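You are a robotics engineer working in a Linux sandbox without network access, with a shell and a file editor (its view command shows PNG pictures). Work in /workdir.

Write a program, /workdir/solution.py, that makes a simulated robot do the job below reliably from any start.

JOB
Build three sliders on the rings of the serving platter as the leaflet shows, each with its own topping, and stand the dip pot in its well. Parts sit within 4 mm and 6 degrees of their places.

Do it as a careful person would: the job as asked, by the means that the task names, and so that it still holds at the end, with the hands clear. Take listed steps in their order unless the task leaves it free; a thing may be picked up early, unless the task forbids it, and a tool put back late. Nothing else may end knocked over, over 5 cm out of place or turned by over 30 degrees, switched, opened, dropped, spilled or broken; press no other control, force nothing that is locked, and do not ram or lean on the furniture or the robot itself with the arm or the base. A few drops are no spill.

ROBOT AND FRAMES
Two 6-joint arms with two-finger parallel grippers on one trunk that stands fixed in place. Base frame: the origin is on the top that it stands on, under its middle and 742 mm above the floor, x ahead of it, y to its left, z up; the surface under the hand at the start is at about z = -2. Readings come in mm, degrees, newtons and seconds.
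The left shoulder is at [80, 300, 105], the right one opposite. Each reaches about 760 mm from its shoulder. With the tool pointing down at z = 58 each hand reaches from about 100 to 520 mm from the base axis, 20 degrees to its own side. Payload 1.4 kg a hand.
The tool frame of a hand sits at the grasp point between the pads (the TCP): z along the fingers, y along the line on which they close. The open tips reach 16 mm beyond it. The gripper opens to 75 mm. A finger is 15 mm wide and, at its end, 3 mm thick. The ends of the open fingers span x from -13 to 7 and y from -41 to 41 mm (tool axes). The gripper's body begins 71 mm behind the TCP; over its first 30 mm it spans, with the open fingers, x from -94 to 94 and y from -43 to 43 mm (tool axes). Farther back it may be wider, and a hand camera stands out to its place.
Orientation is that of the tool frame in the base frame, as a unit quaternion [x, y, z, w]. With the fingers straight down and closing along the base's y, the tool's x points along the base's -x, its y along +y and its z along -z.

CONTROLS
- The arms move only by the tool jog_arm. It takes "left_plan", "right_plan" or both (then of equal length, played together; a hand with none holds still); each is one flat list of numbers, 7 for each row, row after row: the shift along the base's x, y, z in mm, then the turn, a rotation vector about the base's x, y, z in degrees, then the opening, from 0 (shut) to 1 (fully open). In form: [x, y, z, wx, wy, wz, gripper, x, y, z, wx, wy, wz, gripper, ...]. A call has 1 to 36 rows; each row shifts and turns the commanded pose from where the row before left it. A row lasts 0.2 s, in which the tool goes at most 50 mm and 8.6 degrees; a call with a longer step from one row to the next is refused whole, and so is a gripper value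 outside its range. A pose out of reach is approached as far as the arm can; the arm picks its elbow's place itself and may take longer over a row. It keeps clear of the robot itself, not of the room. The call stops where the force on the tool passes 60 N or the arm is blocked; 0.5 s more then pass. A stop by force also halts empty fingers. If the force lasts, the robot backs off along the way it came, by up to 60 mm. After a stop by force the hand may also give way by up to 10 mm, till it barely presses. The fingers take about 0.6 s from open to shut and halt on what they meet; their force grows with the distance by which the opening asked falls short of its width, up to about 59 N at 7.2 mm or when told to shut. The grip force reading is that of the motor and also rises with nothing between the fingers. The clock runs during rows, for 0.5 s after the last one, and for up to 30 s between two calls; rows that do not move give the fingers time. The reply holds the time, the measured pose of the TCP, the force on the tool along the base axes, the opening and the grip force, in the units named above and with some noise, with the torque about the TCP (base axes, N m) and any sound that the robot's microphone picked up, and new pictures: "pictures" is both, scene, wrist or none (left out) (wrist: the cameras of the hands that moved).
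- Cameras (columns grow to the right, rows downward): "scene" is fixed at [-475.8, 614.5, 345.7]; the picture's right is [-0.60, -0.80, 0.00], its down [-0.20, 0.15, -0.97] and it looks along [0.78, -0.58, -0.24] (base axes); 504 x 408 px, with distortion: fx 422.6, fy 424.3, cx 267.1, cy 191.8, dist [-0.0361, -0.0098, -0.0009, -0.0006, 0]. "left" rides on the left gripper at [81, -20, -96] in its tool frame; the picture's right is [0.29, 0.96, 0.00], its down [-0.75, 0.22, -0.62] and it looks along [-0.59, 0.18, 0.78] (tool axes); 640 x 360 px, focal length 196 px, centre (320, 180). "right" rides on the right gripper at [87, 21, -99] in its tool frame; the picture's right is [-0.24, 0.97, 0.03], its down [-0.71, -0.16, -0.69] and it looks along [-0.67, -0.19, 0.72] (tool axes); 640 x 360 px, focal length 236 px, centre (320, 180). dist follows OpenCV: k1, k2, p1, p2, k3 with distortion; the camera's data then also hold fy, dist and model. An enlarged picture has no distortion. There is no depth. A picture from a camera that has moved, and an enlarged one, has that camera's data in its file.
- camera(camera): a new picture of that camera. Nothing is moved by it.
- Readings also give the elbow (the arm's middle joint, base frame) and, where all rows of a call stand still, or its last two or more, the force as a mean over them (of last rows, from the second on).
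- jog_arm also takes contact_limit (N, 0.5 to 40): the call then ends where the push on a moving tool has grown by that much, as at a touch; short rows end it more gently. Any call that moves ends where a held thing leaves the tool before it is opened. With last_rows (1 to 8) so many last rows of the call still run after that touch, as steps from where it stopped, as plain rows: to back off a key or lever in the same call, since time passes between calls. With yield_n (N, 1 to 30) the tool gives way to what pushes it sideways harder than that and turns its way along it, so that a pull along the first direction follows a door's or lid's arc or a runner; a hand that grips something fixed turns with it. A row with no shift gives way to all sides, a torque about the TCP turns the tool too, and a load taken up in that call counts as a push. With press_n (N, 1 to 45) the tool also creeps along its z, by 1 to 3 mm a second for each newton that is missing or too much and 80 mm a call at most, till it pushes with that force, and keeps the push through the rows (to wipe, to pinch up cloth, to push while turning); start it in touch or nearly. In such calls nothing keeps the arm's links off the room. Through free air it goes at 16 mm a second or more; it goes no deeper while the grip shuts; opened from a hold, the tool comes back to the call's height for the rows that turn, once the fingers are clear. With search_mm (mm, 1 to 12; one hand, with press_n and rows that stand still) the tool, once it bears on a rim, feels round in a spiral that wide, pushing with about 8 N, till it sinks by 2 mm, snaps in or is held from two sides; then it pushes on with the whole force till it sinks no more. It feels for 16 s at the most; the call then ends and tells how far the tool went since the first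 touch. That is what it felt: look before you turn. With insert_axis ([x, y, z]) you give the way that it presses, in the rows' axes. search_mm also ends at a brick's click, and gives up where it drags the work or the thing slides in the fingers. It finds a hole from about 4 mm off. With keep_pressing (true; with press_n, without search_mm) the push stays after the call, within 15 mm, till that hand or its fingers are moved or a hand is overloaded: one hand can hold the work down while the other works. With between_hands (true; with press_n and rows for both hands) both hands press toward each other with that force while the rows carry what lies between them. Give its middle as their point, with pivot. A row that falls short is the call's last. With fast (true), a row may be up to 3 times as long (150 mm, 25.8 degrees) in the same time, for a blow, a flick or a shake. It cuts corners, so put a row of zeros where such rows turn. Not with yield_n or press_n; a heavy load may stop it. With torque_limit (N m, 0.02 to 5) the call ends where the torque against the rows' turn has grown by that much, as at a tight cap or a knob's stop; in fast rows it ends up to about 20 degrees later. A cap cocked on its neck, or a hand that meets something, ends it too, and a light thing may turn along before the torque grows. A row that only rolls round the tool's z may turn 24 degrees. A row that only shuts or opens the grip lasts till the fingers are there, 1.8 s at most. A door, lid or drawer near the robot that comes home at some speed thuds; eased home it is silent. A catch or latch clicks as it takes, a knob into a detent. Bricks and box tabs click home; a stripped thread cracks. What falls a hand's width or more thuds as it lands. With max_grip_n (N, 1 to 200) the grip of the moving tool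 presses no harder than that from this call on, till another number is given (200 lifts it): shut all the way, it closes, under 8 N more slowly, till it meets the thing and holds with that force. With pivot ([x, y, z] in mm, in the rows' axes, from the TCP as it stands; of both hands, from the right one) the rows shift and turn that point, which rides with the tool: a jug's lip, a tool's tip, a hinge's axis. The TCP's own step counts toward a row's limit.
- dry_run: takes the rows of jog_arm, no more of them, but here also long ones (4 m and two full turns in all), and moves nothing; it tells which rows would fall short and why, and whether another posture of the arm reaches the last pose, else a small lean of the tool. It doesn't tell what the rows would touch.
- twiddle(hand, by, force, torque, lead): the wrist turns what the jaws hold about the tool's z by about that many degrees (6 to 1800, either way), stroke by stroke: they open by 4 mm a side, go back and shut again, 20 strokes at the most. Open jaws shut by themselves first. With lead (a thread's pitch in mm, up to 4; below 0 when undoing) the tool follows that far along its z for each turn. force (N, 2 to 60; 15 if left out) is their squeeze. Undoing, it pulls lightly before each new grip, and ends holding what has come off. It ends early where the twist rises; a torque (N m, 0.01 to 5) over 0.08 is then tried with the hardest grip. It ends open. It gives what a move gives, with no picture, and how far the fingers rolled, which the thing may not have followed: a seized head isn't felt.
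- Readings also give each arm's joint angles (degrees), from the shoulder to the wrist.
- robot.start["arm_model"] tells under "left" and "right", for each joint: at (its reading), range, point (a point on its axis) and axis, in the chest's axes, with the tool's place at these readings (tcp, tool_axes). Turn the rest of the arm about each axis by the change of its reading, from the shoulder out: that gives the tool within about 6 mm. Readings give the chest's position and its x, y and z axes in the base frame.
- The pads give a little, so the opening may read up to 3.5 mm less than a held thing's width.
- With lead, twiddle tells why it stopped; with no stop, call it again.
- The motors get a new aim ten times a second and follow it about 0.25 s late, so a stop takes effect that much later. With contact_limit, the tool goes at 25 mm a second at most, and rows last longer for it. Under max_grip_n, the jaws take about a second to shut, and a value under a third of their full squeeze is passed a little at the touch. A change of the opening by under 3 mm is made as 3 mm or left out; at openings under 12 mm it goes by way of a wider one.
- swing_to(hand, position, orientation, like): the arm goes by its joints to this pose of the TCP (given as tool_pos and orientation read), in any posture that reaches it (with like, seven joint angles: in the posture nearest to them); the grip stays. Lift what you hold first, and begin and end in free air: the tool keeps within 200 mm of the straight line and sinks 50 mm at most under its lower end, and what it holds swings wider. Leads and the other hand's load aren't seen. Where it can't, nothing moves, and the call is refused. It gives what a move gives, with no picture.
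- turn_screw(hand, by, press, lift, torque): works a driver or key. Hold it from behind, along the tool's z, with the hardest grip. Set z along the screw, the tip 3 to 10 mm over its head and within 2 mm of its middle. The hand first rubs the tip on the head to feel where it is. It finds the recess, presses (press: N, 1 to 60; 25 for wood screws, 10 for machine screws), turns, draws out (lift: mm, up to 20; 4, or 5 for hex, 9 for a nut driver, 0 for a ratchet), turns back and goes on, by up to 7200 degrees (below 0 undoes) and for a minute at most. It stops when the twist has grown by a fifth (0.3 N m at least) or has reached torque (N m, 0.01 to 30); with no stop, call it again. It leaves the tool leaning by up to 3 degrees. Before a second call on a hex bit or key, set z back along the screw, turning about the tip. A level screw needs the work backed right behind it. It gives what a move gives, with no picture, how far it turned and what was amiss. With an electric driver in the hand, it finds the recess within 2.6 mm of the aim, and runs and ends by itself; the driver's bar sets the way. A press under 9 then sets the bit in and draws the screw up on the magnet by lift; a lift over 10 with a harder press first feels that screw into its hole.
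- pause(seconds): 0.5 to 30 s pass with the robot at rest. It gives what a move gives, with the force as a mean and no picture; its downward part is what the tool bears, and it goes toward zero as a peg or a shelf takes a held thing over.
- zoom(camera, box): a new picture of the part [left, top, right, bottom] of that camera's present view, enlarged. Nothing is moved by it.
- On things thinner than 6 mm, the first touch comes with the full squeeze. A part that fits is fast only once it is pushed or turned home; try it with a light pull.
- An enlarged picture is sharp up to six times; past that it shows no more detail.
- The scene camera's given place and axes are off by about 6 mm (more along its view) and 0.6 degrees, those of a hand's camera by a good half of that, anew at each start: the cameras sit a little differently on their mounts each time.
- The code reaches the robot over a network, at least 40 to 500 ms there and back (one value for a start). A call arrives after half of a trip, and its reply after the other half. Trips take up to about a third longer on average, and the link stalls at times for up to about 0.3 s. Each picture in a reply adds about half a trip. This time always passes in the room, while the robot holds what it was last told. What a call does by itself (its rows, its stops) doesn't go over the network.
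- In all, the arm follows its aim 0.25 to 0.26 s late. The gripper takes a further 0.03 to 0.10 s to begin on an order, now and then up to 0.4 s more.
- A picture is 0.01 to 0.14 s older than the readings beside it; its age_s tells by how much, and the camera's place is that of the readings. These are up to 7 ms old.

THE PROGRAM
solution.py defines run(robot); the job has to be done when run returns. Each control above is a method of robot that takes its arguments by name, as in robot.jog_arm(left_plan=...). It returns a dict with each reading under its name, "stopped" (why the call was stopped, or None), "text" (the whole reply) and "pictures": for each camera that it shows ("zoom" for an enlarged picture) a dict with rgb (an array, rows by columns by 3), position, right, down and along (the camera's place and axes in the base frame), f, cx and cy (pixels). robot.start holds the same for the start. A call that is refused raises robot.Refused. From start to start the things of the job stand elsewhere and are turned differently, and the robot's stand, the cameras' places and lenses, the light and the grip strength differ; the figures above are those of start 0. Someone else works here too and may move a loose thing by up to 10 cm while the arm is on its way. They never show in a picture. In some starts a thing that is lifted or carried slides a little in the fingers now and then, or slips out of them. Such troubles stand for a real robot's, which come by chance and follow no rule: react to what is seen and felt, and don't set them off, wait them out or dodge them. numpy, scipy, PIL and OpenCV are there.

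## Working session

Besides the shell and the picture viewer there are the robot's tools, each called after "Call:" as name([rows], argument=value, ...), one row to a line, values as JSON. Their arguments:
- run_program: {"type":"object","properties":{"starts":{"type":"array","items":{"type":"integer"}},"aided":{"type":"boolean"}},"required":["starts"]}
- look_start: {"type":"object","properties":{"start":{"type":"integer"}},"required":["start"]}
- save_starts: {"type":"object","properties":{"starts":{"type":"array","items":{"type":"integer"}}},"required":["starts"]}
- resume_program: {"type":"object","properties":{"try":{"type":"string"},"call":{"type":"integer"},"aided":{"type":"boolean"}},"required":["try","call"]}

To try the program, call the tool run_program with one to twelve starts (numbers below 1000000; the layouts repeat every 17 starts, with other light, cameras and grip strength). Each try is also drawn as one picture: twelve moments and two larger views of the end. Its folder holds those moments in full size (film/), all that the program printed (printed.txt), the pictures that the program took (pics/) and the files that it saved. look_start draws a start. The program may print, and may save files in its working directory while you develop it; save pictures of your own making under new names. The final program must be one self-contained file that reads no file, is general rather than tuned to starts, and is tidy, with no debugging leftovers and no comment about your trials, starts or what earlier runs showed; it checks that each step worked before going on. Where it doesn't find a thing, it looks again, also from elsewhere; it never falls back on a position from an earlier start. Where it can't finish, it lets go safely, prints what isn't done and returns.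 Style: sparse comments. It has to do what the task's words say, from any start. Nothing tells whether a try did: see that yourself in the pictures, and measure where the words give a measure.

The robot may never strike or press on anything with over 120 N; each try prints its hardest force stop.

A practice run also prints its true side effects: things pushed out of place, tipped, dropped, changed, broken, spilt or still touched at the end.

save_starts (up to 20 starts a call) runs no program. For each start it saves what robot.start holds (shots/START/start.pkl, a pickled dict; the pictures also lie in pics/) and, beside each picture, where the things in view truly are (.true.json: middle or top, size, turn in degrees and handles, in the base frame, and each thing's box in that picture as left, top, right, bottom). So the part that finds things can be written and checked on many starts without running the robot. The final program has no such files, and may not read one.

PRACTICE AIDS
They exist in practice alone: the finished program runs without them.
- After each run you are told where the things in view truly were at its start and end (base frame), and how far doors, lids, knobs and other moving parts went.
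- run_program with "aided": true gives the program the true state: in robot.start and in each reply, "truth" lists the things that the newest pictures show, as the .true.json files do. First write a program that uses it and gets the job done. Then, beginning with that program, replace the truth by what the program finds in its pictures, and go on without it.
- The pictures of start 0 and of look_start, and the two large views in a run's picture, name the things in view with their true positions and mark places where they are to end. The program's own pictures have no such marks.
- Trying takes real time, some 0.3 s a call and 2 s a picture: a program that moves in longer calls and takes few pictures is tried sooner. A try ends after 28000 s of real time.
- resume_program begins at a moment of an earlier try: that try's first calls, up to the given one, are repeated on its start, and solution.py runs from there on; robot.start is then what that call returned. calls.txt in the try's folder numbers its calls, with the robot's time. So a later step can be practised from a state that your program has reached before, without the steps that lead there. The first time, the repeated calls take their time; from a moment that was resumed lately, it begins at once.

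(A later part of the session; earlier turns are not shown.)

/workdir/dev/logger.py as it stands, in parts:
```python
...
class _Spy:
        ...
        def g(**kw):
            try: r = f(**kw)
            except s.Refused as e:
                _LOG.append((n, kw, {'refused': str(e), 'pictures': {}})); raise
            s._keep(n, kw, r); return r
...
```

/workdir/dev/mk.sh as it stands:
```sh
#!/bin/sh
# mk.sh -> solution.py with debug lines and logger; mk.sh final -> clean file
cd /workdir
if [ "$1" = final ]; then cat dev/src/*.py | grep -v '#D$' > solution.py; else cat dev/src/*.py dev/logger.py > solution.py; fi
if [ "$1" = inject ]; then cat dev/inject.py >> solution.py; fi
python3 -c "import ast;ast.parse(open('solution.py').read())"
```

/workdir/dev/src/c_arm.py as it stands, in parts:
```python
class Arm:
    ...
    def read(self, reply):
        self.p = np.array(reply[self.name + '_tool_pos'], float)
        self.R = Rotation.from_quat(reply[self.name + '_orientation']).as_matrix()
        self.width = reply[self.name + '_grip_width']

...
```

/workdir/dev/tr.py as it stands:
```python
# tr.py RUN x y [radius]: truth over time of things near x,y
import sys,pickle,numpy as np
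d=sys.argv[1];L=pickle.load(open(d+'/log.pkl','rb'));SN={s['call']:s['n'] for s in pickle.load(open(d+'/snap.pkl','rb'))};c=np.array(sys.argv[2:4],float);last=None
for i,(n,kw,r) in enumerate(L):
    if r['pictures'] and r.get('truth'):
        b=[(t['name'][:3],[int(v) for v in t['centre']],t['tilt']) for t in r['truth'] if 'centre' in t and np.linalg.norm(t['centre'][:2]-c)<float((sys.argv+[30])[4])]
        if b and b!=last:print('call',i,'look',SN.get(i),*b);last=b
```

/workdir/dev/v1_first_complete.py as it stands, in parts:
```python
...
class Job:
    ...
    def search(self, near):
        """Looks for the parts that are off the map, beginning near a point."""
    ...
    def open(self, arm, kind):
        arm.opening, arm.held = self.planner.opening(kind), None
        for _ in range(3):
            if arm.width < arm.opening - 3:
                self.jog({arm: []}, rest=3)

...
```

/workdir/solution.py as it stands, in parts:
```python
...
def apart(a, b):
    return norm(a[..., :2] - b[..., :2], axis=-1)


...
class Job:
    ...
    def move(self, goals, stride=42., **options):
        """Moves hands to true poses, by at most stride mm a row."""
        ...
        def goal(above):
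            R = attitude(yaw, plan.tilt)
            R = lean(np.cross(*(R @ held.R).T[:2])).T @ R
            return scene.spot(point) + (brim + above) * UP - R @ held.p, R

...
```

```bash
cd /workdir && export OMP_NUM_THREADS=1 OPENBLAS_NUM_THREADS=1 && python3 dev/tr.py runs/036_start372 279 176 | cut -c1-220; n=$(grep -n "doubt bottom bun" runs/036_start372/out.txt | head -1 | cut -d: -f1); sed -n "$((n-22)),$((n+3))p" runs/036_start372/out.txt | cut -c1-170; sed -n "$n,\$p" runs/036_start372/out.txt | grep -E "^PLAN|placed|!!|drift" | cut -c1-150
```

```text
call 124 look 54 ('bot', [279, 174, 41], 2)
call 125 look 55 ('bot', [280, 174, 41], 2)
call 127 look 56 ('bot', [279, 173, 22], 1)
call 134 look 58 ('bot', [280, 176, 21], 0)
call 181 look 79 ('fri', [278, 176, 57], 0) ('bot', [280, 176, 21], 0)
call 184 look 81 ('fri', [278, 177, 46], 0) ('bot', [280, 176, 21], 0)
call 190 look 83 ('fri', [279, 177, 36], 0) ('bot', [280, 176, 21], 0)
call 268 look 118 ('fri', [279, 177, 36], 0) ('bot', [280, 176, 21], 0) ('oni', [279, 176, 71], 0)
call 271 look 120 ('fri', [279, 177, 36], 0) ('bot', [280, 176, 21], 0) ('oni', [277, 174, 57], 1)
call 272 look 121 ('fri', [279, 177, 36], 0) ('bot', [280, 176, 21], 0) ('oni', [278, 174, 57], 1)
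call 278 look 122 ('fri', [279, 177, 36], 0) ('bot', [280, 176, 21], 0) ('oni', [280, 178, 48], 0)
call 363 look 157 ('fri', [279, 177, 36], 0) ('ses', [279, 178, 101], 0) ('bot', [280, 176, 21], 0) ('oni', [280, 178, 48], 0)
call 364 look 158 ('fri', [279, 177, 36], 0) ('ses', [279, 177, 100], 0) ('bot', [280, 176, 21], 0) ('oni', [280, 178, 48], 0)
call 366 look 159 ('fri', [280, 180, 36], 0) ('ses', [275, 171, 68], 1) ('bot', [281, 180, 21], 0) ('oni', [281, 182, 48], 0)
call 367 look 160 ('fri', [280, 180, 36], 0) ('ses', [276, 172, 68], 1) ('bot', [281, 180, 21], 0) ('oni', [281, 182, 48], 0)
call 375 look 161 ('fri', [280, 180, 36], 0) ('ses', [279, 179, 67], 0) ('bot', [281, 180, 21], 0) ('oni', [281, 182, 48], 0)
call 392 look 168 ('fri', [280, 180, 36], 0) ('ses', [279, 178, 67], 0) ('bot', [281, 180, 21], 0) ('oni', [281, 182, 48], 0)
call 394 look 169 ('fri', [280, 180, 36], 0) ('ses', [279, 177, 85], 0) ('bot', [281, 180, 21], 0) ('oni', [281, 182, 48], 0)
call 398 look 170 ('fri', [280, 180, 36], 0) ('bot', [281, 180, 21], 0) ('oni', [281, 182, 48], 0)
call 423 look 181 ('fri', [280, 180, 36], 0) ('bot', [281, 180, 21], 0) ('oni', [283, 181, 65], 0)
call 426 look 182 ('fri', [280, 180, 36], 0) ('bot', [281, 180, 21], 0)
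call 452 look 192 ('fri', [280, 179, 36], 0) ('bot', [281, 179, 21], 0)
call 454 look 193 ('fri', [281, 178, 53], 0) ('bot', [281, 179, 21], 0)
call 457 look 194 ('bot', [281, 179, 21], 0)
call 486 look 205 ('bot', [284, 178, 39], 1)
call 488 look 206 ('bot', [279, 178, 39], 0)
call 491 look 208 ('bot', [276, 178, 33], 0)
call 492 look 209 ('bot', [277, 178, 33], 0)
call 499 look 210 ('bot', [280, 176, 21], 0)
call 525 look 222 ('fri', [280, 177, 57], 0) ('bot', [280, 176, 21], 0)
call 528 look 224 ('fri', [277, 178, 46], 0) ('bot', [280, 176, 21], 0)
call 536 look 226 ('fri', [280, 175, 36], 0) ('bot', [280, 176, 21], 0)
call 564 look 239 ('fri', [280, 175, 36], 0) ('bot', [280, 176, 21], 0) ('oni', [279, 177, 68], 0)
call 567 look 241 ('fri', [280, 175, 36], 0) ('bot', [280, 176, 21], 0) ('oni', [276, 178, 59], 1)
call 573 look 243 ('fri', [280, 175, 36], 0) ('bot', [280, 176, 21], 0) ('oni', [279, 175, 48], 0)
call 620 look 265 ('fri', [280, 175, 36], 0) ('bot', [280, 176, 21], 0) ('oni', [279, 175, 48], 0) ('ses', [280, 171, 100], 1)
call 623 look 267 ('fri', [280, 175, 36], 0) ('bot', [280, 176, 21], 0) ('oni', [279, 175, 48], 0) ('ses', [277, 173, 78], 0)
call 629 look 269 ('fri', [280, 175, 36], 0) ('bot', [280, 176, 21], 0) ('oni', [279, 175, 48], 0) ('ses', [279, 177, 67], 0)
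      settle [-1.7  0.3  8.5]
      settle [-1.2  0.   2.5]
      settle [-0.4  0.1  2.5]
      settle [ 0.5 -0.3  1.6]
   width top bun -8.7
   held [ 3.8  0.5 20.1] raw [ 0.8  0.7 -0.3] along 0.7 [ 0.  0. -0.] 49.8
   held [ 4.4  0.5 19.8] raw [ 0.1 -0.1 -0.2] along -0.1 [ 0.   0.1 -0. ] 49.8
      travel [ 422.  -134.9   99.6] [ 0.1 -0.3  0.1] 49.8
      travel [282.6 164.7 102.6] [-0.3  1.4  6.2] 49.8
   look 157 ['pla'] absent [] [0.8 0.2 0.3] 1.0088
   held [ 4.4  0.5 19.7] raw [ 0.3  0.  -0.3] along 0.1 [ 0.   0.1 -0. ] 49.8
   look 159 ['pla'] absent [] [ 0.4 -0.6 -0.6] 1.0088
   held [ 4.7  0.5 19.6] raw [ 1.6  0.4 -1.8] along 0.2 [ 0.  -0.1 -0. ] 49.8
      settle [-4.9 -8.   1.2]
      settle [-0.5 -1.7  3.4]
      settle [1.2 0.8 4.3]
      settle [0.7 0.9 4.4]
      settle [-0.8 -0.9  1.5]
      settle [-0.8 -0.9  1.5]
   look 161 ['pla'] absent [] [-0.4 -0.   0.1] 1.0088
   inspect 162 top bun True [-0.2  1.9  0.1] [-0.4  0.1  0.1]
   drift [0.9 3.2 0. ] 1.9
   !! doubt bottom bun [286.5 172.7  13.9]
   !! doubt patty [285.1 172.8  30. ]
   !! doubt onion [285.6 173.9  44.1]
   placed top bun (array([-0.5, -2.6, -0. ]), array([-0. , -0.1]))
   !! doubt bottom bun [286.5 172.7  13.9]
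   !! doubt patty [285.1 172.8  30. ]
   !! doubt onion [285.6 173.9  44.1]
   placed top bun (array([-0.5, -2.6, -0. ]), array([-0. , -0.1]))
PLAN bottom bun [  0. -32.   0.] left [284.3 171.8  54.2] tilt 0 turn 0 cost 0.8 [-25.  45.   0.]
   placed bottom bun (array([-24.7,  76.8,   0.1]), array([-0.1, -0. ]))
PLAN bottom bun [  0. -32.   0.] left [285.6 173.9  44.1] tilt 0 turn 0 cost 1.5 [  -4.3 -180.8  -14.5]
   placed bottom bun (array([  -4.4, -149.9,  -14.9]), array([-0.3, -0. ]))
PLAN bottom bun [  0. -32.   0.] left [285.1 172.8  30. ] tilt 0 turn 0 cost 1.8 [ -94.  -172.   -14.5]
   placed bottom bun (array([ -94.3, -142.3,  -14.8]), array([0., 0.]))
PLAN bottom bun [  0. -32.   0.] left [286.5 172.7  13.9] tilt 10 turn 0 cost 0.5 None
   placed bottom bun (array([-0.6,  0.3, -0. ]), array([0.1, 0. ]))
PLAN patty [ -0.3 -31.8  16. ] left [350.1 326.8  -0.6] tilt 0 turn 0 cost 0.0 None
   !! doubt bottom bun [284.7 169.1  14. ]
PLAN bottom bun [  0. -32.   0.] left [284.7 169.1  14. ] tilt 0 turn -20 cost 0.4 None
   placed bottom bun (array([-0.6,  0.2, -0. ]), array([ 0.1, -0. ]))
PLAN patty [ -0.3 -31.9  16. ] left [350.4 327.   -0.6] tilt 0 turn 0 cost 0.0 None
   drift [ 0.8 -0.3 -0. ] 0.9
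   placed patty (array([-0.1,  1. , -0. ]), array([0., 0.]))
PLAN onion [ -0.  -31.5  30. ] left [260.3 317.5  -0.6] tilt 0 turn 0 cost 0.0 None
   !! doubt patty [284.3 168.3  30.2]
PLAN patty [ -0.3 -31.9  16. ] left [284.3 168.3  30.2] tilt 0 turn 0 cost 0.0 None
   placed patty (array([-0.,  1., -0.]), array([ 0., -0.]))
PLAN onion [ -0.  -31.5  30. ] left [260.6 317.6  -0.5] tilt 0 turn 0 cost 0.0 None
   drift [ 0.4 -0.4  0. ] 0.7
   placed onion (array([ 0.3,  1.1, -0. ]), array([-0.3,  0.1]))
PLAN top bun [-97.7 -31.6  40. ] left [322.8  98.5  14.1] tilt 0 turn 0 cost 0.0 None
   drift [0.8 0.1 0. ] 2.1
   placed top bun (array([ 1.8, -1. , -0. ]), array([-0., -0.]))
PLAN top bun [  0.1 -31.5  40. ] right [ 421.9 -311.4   -0.2] tilt 28 turn -50 cost 5.2 None
   drift [-0.1 -0.2  0. ] 1.0
   placed top bun (array([ 0.6, -0.4, -0. ]), array([-0., -0.]))
```

```bash
cd /workdir && cat > dev/t61.py <<'E'
import glob,re,numpy as np
np.set_printoptions(precision=1,suppress=True,linewidth=200)
R=[];vec=lambda s:[np.array(x.split(),float) for x in re.findall(r'\[([-\d. e+]+)\]',s)]
for d in sorted(glob.glob('runs/02[789]*')+glob.glob('runs/03[01456]*')):
    try:L=open(d+'/out.txt').read().split('\n')
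    except:continue
    st=0
    for l in L:
        if l.startswith('PLAN'):st=0;arm='left' if ' left ' in l else 'right';tilt=int(re.search(r'tilt (\d+)',l)[1])
        if l.startswith('   width'):st=1;kind=l.split()[1]
        if st in(1,2) and 'travel' in l:st=2;tv=vec(l)
        if st==2 and 'settle' in l:
            st=0;g=vec(l)[0];reach=np.hypot(tv[0][0]-60,tv[0][1]-(300 if arm=='left' else -300))
            R.append((reach,tilt,tv[1][2],np.hypot(*g[:2]),g[2],kind=='top'))
R=np.array(R);print(len(R))
for a,b in((0,300),(300,380),(380,440),(440,480),(480,520),(520,700)):
  for top in(0,1):
    k=(R[:,0]>=a)&(R[:,0]<b)&(R[:,5]==top)
    if k.any():print(a,b,top,k.sum(),'gap',R[k,4].mean().round(1),R[k,4].std().round(1),np.sort(R[k,4])[:8],'off',np.percentile(R[k,3],[50,90,100]))
print(R[np.argsort(R[:,4])[:14]])
E
python3 dev/t61.py
```

```text
712
0 300 0 145 gap 9.5 1.1 [6.7 6.9 7.  7.2 7.5 7.6 7.6 7.7] off [2.4 4.2 6.5]
0 300 1 32 gap 9.4 1.5 [4.4 5.3 8.  8.1 8.1 8.6 8.8 8.8] off [3.2 4.4 4.7]
300 380 0 187 gap 9.2 1.4 [4.5 5.  5.1 5.7 6.4 6.5 6.6 6.6] off [1.9 3.6 8.1]
300 380 1 54 gap 9.4 1.5 [4.6 6.6 6.8 6.9 7.2 7.3 7.4 7.5] off [2.6 3.9 5.3]
380 440 0 128 gap 8.0 1.9 [2.6 3.4 3.6 3.6 3.8 4.1 4.1 4.3] off [3.1 4.9 8.2]
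380 440 1 40 gap 7.9 1.8 [3.7 4.5 5.  5.1 5.1 5.4 6.  6.3] off [3.6 4.7 6.9]
440 480 0 53 gap 8.0 1.7 [3.2 4.1 4.4 5.3 5.6 5.8 6.  6. ] off [3.7 5.7 9.5]
440 480 1 14 gap 7.3 3.0 [1.7 3.  3.9 4.5 4.6 7.6 8.5 8.7] off [3.9 4.9 5.6]
480 520 0 30 gap 6.1 2.2 [1.9 2.2 2.4 2.9 3.2 3.3 4.3 4.6] off [ 4.2  5.4 10.3]
480 520 1 19 gap 6.8 3.2 [1.2 2.1 2.8 2.8 3.  4.  5.4 6. ] off [ 4.1  6.9 10.6]
520 700 0 3 gap 7.8 1.2 [6.5 7.6 9.4] off [1.4 4.2 4.9]
520 700 1 7 gap 5.1 2.3 [1.2 3.4 4.1 5.  6.2 6.7 9. ] off [5.1 5.7 6.4]
[[515.3  28.    6.2   9.4   1.2   1. ]
 [524.8  28.    3.2   5.2   1.2   1. ]
 [444.6  10.    4.9   3.9   1.7   1. ]
 [513.   28.   -0.8   5.    1.9   0. ]
 [514.2  28.    5.   10.6   2.1   1. ]
 [512.2  20.    6.2   4.8   2.2   0. ]
 [492.8  20.    0.5   2.5   2.4   0. ]
 [421.8   0.    1.5   2.2   2.6   0. ]
 [513.7  28.    4.6   5.9   2.8   1. ]
 [512.7  28.    5.2   6.3   2.8   1. ]
 [513.6  20.    3.2   5.5   2.9   0. ]
 [447.7  10.    4.1   4.4   3.    1. ]
 [510.8  28.    3.5   6.1   3.    1. ]
 [470.2  10.   -0.1   5.8   3.2   0. ]]
```

```bash
cd /workdir && python3 - <<'E'
import sys;sys.path.insert(0,'/workdir/dev');from ed import sub
sub('f','''            self.move({arm: goal(8)}, 15.)
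''','''            # The farther the arm is stretched, the more it overshoots on its way down.
            self.move({arm: goal(max(8, apart(spot, arm.base) / 42))}, 15.)
''')
E
sh dev/mk.sh final; cp solution.py dev/final_v2.py; wc solution.py; awk 'length>120{print FILENAME": "FNR": "length}' solution.py; grep -n "#D\|print(\|open(\|truth\|pickle" solution.py; python3 -m pyflakes solution.py 2>&1 | head; grep -n "#" solution.py | cut -c1-150
python3 - <<'E'
import ast,re,collections
s=open('/workdir/solution.py').read();t=ast.parse(s)
c=collections.Counter(re.findall(r'[A-Za-z_]\w*',s))
print([n.name for n in ast.walk(t) if isinstance(n,(ast.FunctionDef,ast.ClassDef)) and c[n.name]<2],[n.id for n in ast.walk(t) if isinstance(n,ast.Name) and isinstance(n.ctx,ast.Store) and c[n.id]<2])
E
```

```text
 1467  9595 74573 solution.py
374:    """Kinematics of one arm, its latest readings, and the errors that separate them from the truth."""
1461:        print('The platter is complete.')
1463:        print(f'Stopped: {reason}. Not in place:', ', '.join(KIT[step] for step in job.undone()))
1467:        print(f'The hands are not clear: {reason}.')
python3.13: No module named pyflakes
21:# Shapes in mm at nominal size, as (radius, height) from the foot up.
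40:# Mean and spread of each kind's features in oddity().
51:# The platter's frame lies in the middle of its top.
56:# The leaflet: the pot first, then these layers, each listed from the ring farthest from the well.
63:# Sections of a finger in the tool frame: z, least x, greatest x, thickness.
235:    # Shadows change brightness alone, so food is outlined mostly by its change of hue.
376:    # Expected errors: joint zeros, joint gains, sag with reach, base shift and turn, tool shift and turn.
460:        # The stretched arm sinks as it draws in.
495:    # Table height, tray floor, common size; then for each kind its own size and the bias of its edges in pixels.
901:        # The leaflet leans back from somewhere behind the work.
996:        # Close to the base the camera needs room to pass.
1018:    # Moving
1025:            # Fingers that have lost their part need this long to show it.
1093:    # Looking
1201:    # Handling
1217:            # The tips may rest on top of the part and would drag it as they open.
1248:            # The distance from the camera is too uncertain to count in full.
1297:            # A part that the closing fingers push aside drags what it lies on.
1333:            # The farther the arm is stretched, the more it overshoots on its way down.
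1364:    # The job
1415:            # A layer that has been shifted may have taken the one below along.
['run'] []
```

```bash
cd /workdir && sed -i 's/the errors that separate them from the truth/the errors that separate them from its real pose/' dev/src/c_arm.py && sh dev/mk.sh final && cp solution.py dev/final_v2.py && md5sum solution.py
```

```text
fd0893a8efeffaea08742830a80a0709  solution.py
```

Call:
run_program(starts=[408,409,410,411,412,413,414,415,416])

```text
start 408: the program ran to its end; ended at 706 s after 643 calls; force stops 0; side effects: none; picture: runs/037_start408/film.png
truly, at the start (base frame, mm): serving platter middle [270.0, 80.0, 6.0], turned -17.0 degrees; bottom bun middle [213.0, 454.0, 9.0], turned -145.0 degrees; fried patty middle [320.0, 460.0, 8.0], turned -84.0 degrees; tomato slice middle [270.0, -280.0, 6.0], turned 22.0 degrees; sesame top bun middle [423.0, 320.0, 14.0], turned 149.0 degrees; bottom bun middle [204.0, 366.0, 9.0], turned 16.0 degrees; fried patty middle [328.0, 382.0, 8.0], turned -34.0 degrees; onion slice middle [308.0, -369.0, 6.0], turned -29.0 degrees; sesame top bun middle [375.0, -274.0, 14.0], turned -150.0 degrees; bottom bun middle [253.0, 291.0, 9.0], turned 72.0 degrees; fried patty middle [336.0, 304.0, 8.0], turned 16.0 degrees; pineapple slice middle [278.0, -215.0, 6.0], turned 21.0 degrees; sesame top bun middle [390.0, -349.0, 14.0], turned -59.0 degrees; dip pot middle [386.0, -179.0, 18.0], turned -52.0 degrees; cream tray middle [376.0, -276.0, 3.0], turned -79.0 degrees; white tray middle [314.0, 381.0, 3.0], turned -84.0 degrees
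truly, at the end (base frame, mm): serving platter middle [270.0, 80.0, 6.0], turned -17.0 degrees; bottom bun middle [349.0, 27.0, 22.0], turned 97.0 degrees; fried patty middle [262.0, 51.0, 36.0], turned 132.0 degrees; sesame top bun middle [174.0, 79.0, 65.0], turned 82.0 degrees; bottom bun middle [174.0, 78.0, 22.0], turned -18.0 degrees; fried patty middle [349.0, 27.0, 36.0], turned -95.0 degrees; onion slice middle [262.0, 50.0, 47.0], turned 67.0 degrees; sesame top bun middle [262.0, 51.0, 65.0], turned -94.0 degrees; bottom bun middle [261.0, 52.0, 22.0], turned 54.0 degrees; fried patty middle [174.0, 78.0, 36.0], turned -19.0 degrees; pineapple slice middle [350.0, 25.0, 47.0], turned -57.0 degrees; sesame top bun middle [350.0, 26.0, 65.0], turned -64.0 degrees; dip pot middle [326.0, 108.0, 26.0], turned -16.0 degrees; white tray middle [314.0, 381.0, 3.0], turned -84.0 degrees; cream tray middle [376.0, -276.0, 3.0], turned -79.0 degrees; napkin middle [279.0, 643.0, 23.0], its own corners [[311.0, 692.0, -2.0], [154.0, 647.0, 6.0], [318.0, 577.0, 34.0], [405.0, 612.0, 0.0]], 21% lying open
The platter is complete.

start 409: the program ran to its end; ended at 545 s after 459 calls; force stops 0; side effects: none; picture: runs/037_start409/film.png
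truly, at the start (base frame, mm): serving platter middle [251.0, 17.0, 2.0], turned -44.0 degrees; bottom bun middle [255.0, 424.0, 5.0], turned 77.0 degrees; fried patty middle [345.0, 416.0, 4.0], turned -91.0 degrees; tomato slice middle [233.0, 242.0, 2.0], turned -155.0 degrees; sesame top bun middle [419.0, 279.0, 11.0], turned 18.0 degrees; bottom bun middle [253.0, 317.0, 5.0], turned 155.0 degrees; fried patty middle [344.0, 337.0, 4.0], turned -41.0 degrees; onion slice middle [254.0, -417.0, 2.0], turned -42.0 degrees; sesame top bun middle [337.0, -340.0, 11.0], turned 169.0 degrees; bottom bun middle [237.0, -343.0, 5.0], turned -175.0 degrees; fried patty middle [342.0, 259.0, 4.0], turned 9.0 degrees; pineapple slice middle [260.0, -259.0, 2.0], turned 8.0 degrees; sesame top bun middle [338.0, -428.0, 11.0], turned -91.0 degrees; dip pot middle [372.0, -265.0, 15.0], turned 100.0 degrees; cream tray middle [341.0, -341.0, -2.0], turned -92.0 degrees; white tray middle [330.0, 338.0, -2.0], turned -91.0 degrees
truly, at the end (base frame, mm): serving platter middle [251.0, 17.0, 2.0], turned -44.0 degrees; bottom bun middle [229.0, -6.0, 19.0], turned -46.0 degrees; fried patty middle [229.0, -7.0, 34.0], turned 155.0 degrees; tomato slice middle [157.0, 62.0, 47.0], turned -144.0 degrees; sesame top bun middle [230.0, -8.0, 66.0], turned -40.0 degrees; bottom bun middle [156.0, 65.0, 19.0], turned 144.0 degrees; fried patty middle [300.0, -79.0, 34.0], turned -109.0 degrees; onion slice middle [228.0, -7.0, 47.0], turned 61.0 degrees; sesame top bun middle [156.0, 63.0, 66.0], turned -106.0 degrees; bottom bun middle [299.0, -76.0, 19.0], turned -87.0 degrees; fried patty middle [157.0, 62.0, 34.0], turned -95.0 degrees; pineapple slice middle [300.0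, -75.0, 47.0], turned 0.0 degrees; sesame top bun middle [299.0, -76.0, 67.0], turned 51.0 degrees; dip pot middle [319.0, 16.0, 23.0], turned 149.0 degrees; white tray middle [330.0, 338.0, -2.0], turned -91.0 degrees; cream tray middle [341.0, -341.0, -2.0], turned -92.0 degrees
The platter is complete.

start 410: the program ran to its end; ended at 581 s after 437 calls; force stops 0; side effects: none; picture: runs/037_start410/film.png
truly, at the start (base frame, mm): serving platter middle [297.0, -193.0, 3.0], turned -155.0 degrees; bottom bun middle [278.0, 200.0, 6.0], turned 159.0 degrees; fried patty middle [358.0, 218.0, 5.0], turned -88.0 degrees; tomato slice middle [272.0, 129.0, 3.0], turned 36.0 degrees; sesame top bun middle [357.0, -422.0, 11.0], turned 26.0 degrees; bottom bun middle [249.0, -494.0, 6.0], turned 180.0 degrees; fried patty middle [361.0, 134.0, 5.0], turned -38.0 degrees; onion slice middle [278.0, -582.0, 3.0], turned -38.0 degrees; sesame top bun middle [372.0, -520.0, 11.0], turned 52.0 degrees; bottom bun middle [245.0, 46.0, 6.0], turned -113.0 degrees; fried patty middle [363.0, 51.0, 5.0], turned 12.0 degrees; pineapple slice middle [273.0, -415.0, 3.0], turned 12.0 degrees; sesame top bun middle [450.0, 56.0, 11.0], turned 112.0 degrees; dip pot middle [357.0, -586.0, 15.0], turned 94.0 degrees; napkin middle [335.0, 400.0, 19.0], its own corners [[370.0, 447.0, -6.0], [211.0, 411.0, 2.0], [369.0, 332.0, 30.0], [459.0, 361.0, -4.0]], 21% lying open; cream tray middle [365.0, -496.0, 0.0], turned -88.0 degrees
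truly, at the end (base frame, mm): serving platter middle [297.0, -193.0, 3.0], turned -155.0 degrees; bottom bun middle [284.0, -166.0, 19.0], turned 131.0 degrees; fried patty middle [368.0, -124.0, 34.0], turned -127.0 degrees; tomato slice middle [370.0, -125.0, 45.0], turned 3.0 degrees; sesame top bun middle [198.0, -207.0, 65.0], turned 50.0 degrees; bottom bun middle [369.0, -125.0, 19.0], turned -126.0 degrees; fried patty middle [284.0, -165.0, 34.0], turned -74.0 degrees; onion slice middle [284.0, -166.0, 45.0], turned 43.0 degrees; sesame top bun middle [283.0, -166.0, 64.0], turned 118.0 degrees; bottom bun middle [197.0, -206.0, 19.0], turned 132.0 degrees; fried patty middle [196.0, -207.0, 34.0], turned -34.0 degrees; pineapple slice middle [197.0, -207.0, 46.0], turned 53.0 degrees; sesame top bun middle [369.0, -126.0, 64.0], turned 90.0 degrees; dip pot middle [274.0, -252.0, 23.0], turned 169.0 degrees; napkin middle [335.0, 400.0, 19.0], its own corners [[370.0, 447.0, -6.0], [211.0, 411.0, 2.0], [369.0, 332.0, 30.0], [459.0, 361.0, -4.0]], 21% lying open; cream tray middle [365.0, -496.0, 0.0], turned -88.0 degrees
The platter is complete.

start 411: the program ran to its end; ended at 670 s after 454 calls; force stops 0; side effects: none; picture: runs/037_start411/film.png
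truly, at the start (base frame, mm): serving platter middle [344.0, -207.0, 9.0], turned 95.0 degrees; bottom bun middle [262.0, -552.0, 12.0], turned 62.0 degrees; fried patty middle [375.0, 190.0, 11.0], turned -90.0 degrees; tomato slice middle [279.0, 175.0, 8.0], turned -55.0 degrees; sesame top bun middle [349.0, -613.0, 18.0], turned -92.0 degrees; fried patty middle [376.0, 108.0, 11.0], turned -40.0 degrees; onion slice middle [263.0, -622.0, 8.0], turned -38.0 degrees; sesame top bun middle [371.0, -542.0, 18.0], turned 102.0 degrees; bottom bun middle [300.0, 19.0, 12.0], turned -160.0 degrees; fried patty middle [376.0, 26.0, 11.0], turned 10.0 degrees; pineapple slice middle [258.0, -459.0, 9.0], turned 12.0 degrees; sesame top bun middle [463.0, 64.0, 18.0], turned 68.0 degrees; dip pot middle [373.0, -454.0, 22.0], turned 25.0 degrees; napkin middle [351.0, 369.0, 25.0], its own corners [[388.0, 415.0, 0.0], [227.0, 385.0, 8.0], [383.0, 299.0, 35.0], [473.0, 325.0, 2.0]], 21% lying open; cream tray middle [348.0, -538.0, 5.0], turned -88.0 degrees; white tray middle [361.0, 108.0, 5.0], turned -90.0 degrees
truly, at the end (base frame, mm): serving platter middle [344.0, -207.0, 9.0], turned 95.0 degrees; bottom bun middle [386.0, -305.0, 26.0], turned 110.0 degrees; fried patty middle [367.0, -104.0, 41.0], turned -103.0 degrees; tomato slice middle [385.0, -305.0, 54.0], turned -120.0 degrees; sesame top bun middle [368.0, -104.0, 74.0], turned -14.0 degrees; bottom bun middle [368.0, -105.0, 26.0], turned 33.0 degrees; fried patty middle [376.0, -204.0, 41.0], turned -74.0 degrees; onion slice middle [376.0, -205.0, 54.0], turned 45.0 degrees; sesame top bun middle [377.0, -205.0, 73.0], turned 155.0 degrees; bottom bun middle [377.0, -205.0, 26.0],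 turned 164.0 degrees; fried patty middle [385.0, -306.0, 41.0], turned -46.0 degrees; pineapple slice middle [368.0, -104.0, 54.0], turned 81.0 degrees; sesame top bun middle [385.0, -305.0, 73.0], turned -63.0 degrees; dip pot middle [295.0, -160.0, 30.0], turned 81.0 degrees; napkin middle [351.0, 369.0, 25.0], its own corners [[388.0, 415.0, 0.0], [227.0, 385.0, 8.0], [383.0, 299.0, 35.0], [473.0, 325.0, 2.0]], 21% lying open; cream tray middle [348.0, -538.0, 5.0], turned -88.0 degrees
The platter is complete.

start 412: the program ran to its end; ended at 628 s after 502 calls; force stops 0; side effects: none; picture: runs/037_start412/film.png
truly, at the start (base frame, mm): serving platter middle [303.0, 52.0, 8.0], turned 85.0 degrees; bottom bun middle [316.0, 468.0, 11.0], turned -94.0 degrees; fried patty middle [398.0, 478.0, 10.0], turned -90.0 degrees; tomato slice middle [283.0, 313.0, 8.0], turned -115.0 degrees; sesame top bun middle [386.0, -179.0, 17.0], turned -92.0 degrees; bottom bun middle [295.0, 385.0, 11.0], turned -111.0 degrees; fried patty middle [398.0, 398.0, 10.0], turned -40.0 degrees; onion slice middle [290.0, -327.0, 8.0], turned -42.0 degrees; sesame top bun middle [377.0, -252.0, 17.0], turned -86.0 degrees; bottom bun middle [285.0, -253.0, 11.0], turned 175.0 degrees; fried patty middle [398.0, 318.0, 10.0], turned 10.0 degrees; pineapple slice middle [295.0, -167.0, 8.0], turned 8.0 degrees; sesame top bun middle [364.0, -332.0, 17.0], turned 117.0 degrees; dip pot middle [480.0, 321.0, 21.0], turned 145.0 degrees; cream tray middle [378.0, -250.0, 5.0], turned -92.0 degrees; white tray middle [383.0, 398.0, 5.0], turned -90.0 degrees
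truly, at the end (base frame, mm): serving platter middle [303.0, 52.0, 8.0], turned 85.0 degrees; bottom bun middle [343.0, 146.0, 25.0], turned -139.0 degrees; fried patty middle [341.0, 146.0, 40.0], turned 164.0 degrees; tomato slice middle [325.0, -46.0, 51.0], turned 159.0 degrees; sesame top bun middle [342.0, 146.0, 71.0], turned -85.0 degrees; bottom bun middle [335.0, 49.0, 25.0], turned -172.0 degrees; fried patty middle [325.0, -47.0, 40.0], turned -98.0 degrees; onion slice middle [334.0, 50.0, 51.0], turned 17.0 degrees; sesame top bun middle [335.0, 50.0, 70.0], turned -24.0 degrees; bottom bun middle [325.0, -48.0, 25.0], turned -153.0 degrees; fried patty middle [334.0, 48.0, 39.0], turned -35.0 degrees; pineapple slice middle [342.0, 146.0, 52.0], turned 43.0 degrees; sesame top bun middle [324.0, -46.0, 70.0], turned -153.0 degrees; dip pot middle [262.0, 104.0, 29.0], turned 99.0 degrees; white tray middle [384.0, 398.0, 5.0], turned -90.0 degrees; cream tray middle [378.0, -250.0, 5.0], turned -92.0 degrees
The platter is complete.

start 413: the program ran to its end; ended at 438 s after 401 calls; force stops 0; side effects: none; picture: runs/037_start413/film.png
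truly, at the start (base frame, mm): serving platter middle [248.0, 113.0, 8.0], turned -25.0 degrees; bottom bun middle [187.0, 523.0, 11.0], turned -151.0 degrees; fried patty middle [280.0, 526.0, 10.0], turned -83.0 degrees; tomato slice middle [246.0, -246.0, 8.0], turned -152.0 degrees; sesame top bun middle [409.0, 385.0, 17.0], turned -170.0 degrees; bottom bun middle [173.0, 448.0, 11.0], turned 99.0 degrees; fried patty middle [290.0, 442.0, 10.0], turned -33.0 degrees; onion slice middle [271.0, -330.0, 8.0], turned -34.0 degrees; sesame top bun middle [356.0, -166.0, 17.0], turned -49.0 degrees; bottom bun middle [190.0, 341.0, 11.0], turned -130.0 degrees; fried patty middle [300.0, 359.0, 10.0], turned 17.0 degrees; pineapple slice middle [254.0, -163.0, 9.0], turned 16.0 degrees; sesame top bun middle [396.0, -298.0, 17.0], turned -108.0 degrees; dip pot middle [384.0, -224.0, 20.0], turned -136.0 degrees; cream tray middle [352.0, -237.0, 5.0], turned -84.0 degrees; slider platter leaflet middle [572.0, 159.0, 132.0], turned -83.0 degrees
truly, at the end (base frame, mm): serving platter middle [248.0, 113.0, 8.0], turned -25.0 degrees; bottom bun middle [321.0, 46.0, 24.0], turned 90.0 degrees; fried patty middle [150.0, 125.0, 38.0], turned 163.0 degrees; tomato slice middle [150.0, 125.0, 50.0], turned -71.0 degrees; sesame top bun middle [151.0, 124.0, 68.0], turned 140.0 degrees; bottom bun middle [235.0, 86.0, 24.0], turned -30.0 degrees; fried patty middle [235.0, 87.0, 38.0], turned -119.0 degrees; onion slice middle [235.0, 87.0, 50.0], turned 50.0 degrees; sesame top bun middle [235.0, 86.0, 68.0], turned -8.0 degrees; bottom bun middle [150.0, 123.0, 24.0], turned 123.0 degrees; fried patty middle [321.0, 47.0, 38.0], turned -44.0 degrees; pineapple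 slice middle [321.0, 47.0, 50.0], turned 13.0 degrees; sesame top bun middle [321.0, 47.0, 69.0], turned -55.0 degrees; dip pot middle [308.0, 133.0, 28.0], turned -58.0 degrees; white tray middle [275.0, 441.0, 5.0], turned -83.0 degrees; cream tray middle [352.0, -237.0, 5.0], turned -84.0 degrees
The platter is complete.

start 414: the program ran to its end; ended at 506 s after 399 calls; force stops 0; side effects: none; picture: runs/037_start414/film.png
truly, at the start (base frame, mm): serving platter middle [242.0, 42.0, 5.0], turned -8.0 degrees; bottom bun middle [249.0, 431.0, 8.0], turned 130.0 degrees; fried patty middle [361.0, 443.0, 7.0], turned -88.0 degrees; tomato slice middle [284.0, 350.0, 5.0], turned -59.0 degrees; sesame top bun middle [448.0, 296.0, 14.0], turned 179.0 degrees; bottom bun middle [307.0, -324.0, 8.0], turned 99.0 degrees; fried patty middle [365.0, 361.0, 7.0], turned -38.0 degrees; onion slice middle [307.0, -398.0, 5.0], turned -47.0 degrees; sesame top bun middle [410.0, -330.0, 14.0], turned -55.0 degrees; bottom bun middle [255.0, 278.0, 8.0], turned -147.0 degrees; fried patty middle [368.0, 278.0, 7.0], turned 12.0 degrees; pineapple slice middle [328.0, -235.0, 6.0], turned 3.0 degrees; sesame top bun middle [402.0, -419.0, 14.0], turned 159.0 degrees; dip pot middle [422.0, -256.0, 18.0], turned 32.0 degrees; cream tray middle [405.0, -328.0, 2.0], turned -97.0 degrees; white tray middle [350.0, 360.0, 2.0], turned -88.0 degrees
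truly, at the end (base frame, mm): serving platter middle [242.0, 42.0, 5.0], turned -8.0 degrees; bottom bun middle [333.0, -4.0, 22.0], turned 50.0 degrees; fried patty middle [237.0, 11.0, 37.0], turned 159.0 degrees; tomato slice middle [139.0, 25.0, 49.0], turned -129.0 degrees; sesame top bun middle [140.0, 26.0, 68.0], turned 96.0 degrees; bottom bun middle [140.0, 25.0, 22.0], turned 169.0 degrees; fried patty middle [141.0, 26.0, 37.0], turned -91.0 degrees; onion slice middle [237.0, 12.0, 49.0], turned 27.0 degrees; sesame top bun middle [237.0, 12.0, 68.0], turned 9.0 degrees; bottom bun middle [238.0, 11.0, 22.0], turned 152.0 degrees; fried patty middle [333.0, -3.0, 37.0], turned -30.0 degrees; pineapple slice middle [333.0, -3.0, 49.0], turned 6.0 degrees; sesame top bun middle [333.0, -2.0, 69.0], turned -86.0 degrees; dip pot middle [296.0, 80.0, 26.0], turned 77.0 degrees; white tray middle [350.0, 360.0, 2.0], turned -88.0 degrees; cream tray middle [405.0, -328.0, 2.0], turned -98.0 degrees
The platter is complete.

start 415: the program ran to its end; ended at 466 s after 445 calls; force stops 0; side effects: none; picture: runs/037_start415/film.png
truly, at the start (base frame, mm): serving platter middle [236.0, 23.0, 5.0], turned -22.0 degrees; bottom bun middle [262.0, -320.0, 8.0], turned 168.0 degrees; fried patty middle [395.0, 375.0, 7.0], turned -94.0 degrees; tomato slice middle [273.0, 376.0, 5.0], turned 6.0 degrees; sesame top bun middle [331.0, -253.0, 14.0], turned -84.0 degrees; bottom bun middle [263.0, 294.0, 8.0], turned 102.0 degrees; fried patty middle [389.0, 292.0, 7.0], turned -44.0 degrees; onion slice middle [238.0, -413.0, 5.0], turned -44.0 degrees; sesame top bun middle [473.0, 220.0, 14.0], turned -120.0 degrees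; bottom bun middle [291.0, 223.0, 8.0], turned 5.0 degrees; fried patty middle [384.0, 209.0, 7.0], turned 6.0 degrees; pineapple slice middle [249.0, -247.0, 6.0], turned 6.0 degrees; sesame top bun middle [337.0, -325.0, 14.0], turned -87.0 degrees; dip pot middle [351.0, -419.0, 18.0], turned -143.0 degrees; white tray middle [375.0, 293.0, 2.0], turned -94.0 degrees; cream tray middle [332.0, -336.0, 2.0], turned -94.0 degrees
truly, at the end (base frame, mm): serving platter middle [236.0, 23.0, 5.0], turned -22.0 degrees; fried patty middle [225.0, -5.0, 36.0], turned -159.0 degrees; sesame top bun middle [311.0, -40.0, 67.0], turned -78.0 degrees; bottom bun middle [223.0, -4.0, 22.0], turned 43.0 degrees; fried patty middle [312.0, -42.0, 36.0], turned -96.0 degrees; onion slice middle [225.0, -5.0, 47.0], turned 49.0 degrees; sesame top bun middle [224.0, -6.0, 66.0], turned 179.0 degrees; bottom bun middle [311.0, -43.0, 21.0], turned -32.0 degrees; pineapple slice middle [311.0, -40.0, 48.0], turned 57.0 degrees; sesame top bun middle [135.0, 32.0, 65.0], turned 15.0 degrees; dip pot middle [296.0, 46.0, 25.0], turned -65.0 degrees; cream tray middle [332.0, -336.0, 2.0], turned -94.0 degrees; white tray middle [375.0, 293.0, 2.0], turned -94.0 degrees; napkin middle [381.0, 548.0, 22.0], its own corners [[420.0, 592.0, -3.0], [258.0, 571.0, 5.0], [409.0, 477.0, 32.0], [500.0, 497.0, -1.0]], 21% lying open
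The platter is complete.

start 416: the program ran to its end; ended at 762 s after 522 calls; force stops 0; side effects: none; picture: runs/037_start416/film.png
truly, at the start (base frame, mm): serving platter middle [332.0, 128.0, 7.0], turned 16.0 degrees; bottom bun middle [326.0, 503.0, 9.0], turned 175.0 degrees; fried patty middle [419.0, 497.0, 8.0], turned -95.0 degrees; tomato slice middle [288.0, 345.0, 6.0], turned -7.0 degrees; sesame top bun middle [362.0, -221.0, 15.0], turned 97.0 degrees; bottom bun middle [324.0, 415.0, 9.0], turned 157.0 degrees; fried patty middle [411.0, 413.0, 8.0], turned -45.0 degrees; onion slice middle [238.0, -287.0, 6.0], turned -45.0 degrees; sesame top bun middle [494.0, 366.0, 15.0], turned 114.0 degrees; bottom bun middle [256.0, -209.0, 9.0], turned 59.0 degrees; fried patty middle [403.0, 330.0, 8.0], turned 5.0 degrees; pineapple slice middle [254.0, -121.0, 7.0], turned 5.0 degrees; sesame top bun middle [352.0, -307.0, 15.0], turned 75.0 degrees; dip pot middle [359.0, -150.0, 20.0], turned -59.0 degrees; white tray middle [396.0, 415.0, 3.0], turned -96.0 degrees; cream tray middle [335.0, -212.0, 3.0], turned -95.0 degrees
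truly, at the end (base frame, mm): serving platter middle [332.0, 128.0, 7.0], turned 16.0 degrees; bottom bun middle [340.0, 98.0, 24.0], turned 99.0 degrees; fried patty middle [436.0, 124.0, 39.0], turned -121.0 degrees; tomato slice middle [245.0, 71.0, 51.0], turned -77.0 degrees; sesame top bun middle [245.0, 72.0, 70.0], turned 147.0 degrees; bottom bun middle [435.0, 125.0, 24.0], turned 116.0 degrees; fried patty middle [340.0, 98.0, 39.0], turned -81.0 degrees; onion slice middle [340.0, 99.0, 51.0], turned 37.0 degrees; sesame top bun middle [341.0, 97.0, 70.0], turned 78.0 degrees; bottom bun middle [245.0, 71.0, 24.0], turned 98.0 degrees; fried patty middle [245.0, 71.0, 39.0], turned -44.0 degrees; pineapple slice middle [436.0, 124.0, 52.0], turned 45.0 degrees; sesame top bun middle [436.0, 125.0, 71.0], turned 147.0 degrees; dip pot middle [367.0, 185.0, 28.0], turned -47.0 degrees; white tray middle [396.0, 415.0, 3.0], turned -96.0 degrees; cream tray middle [335.0, -212.0, 3.0], turned -95.0 degrees
The platter is complete.
```

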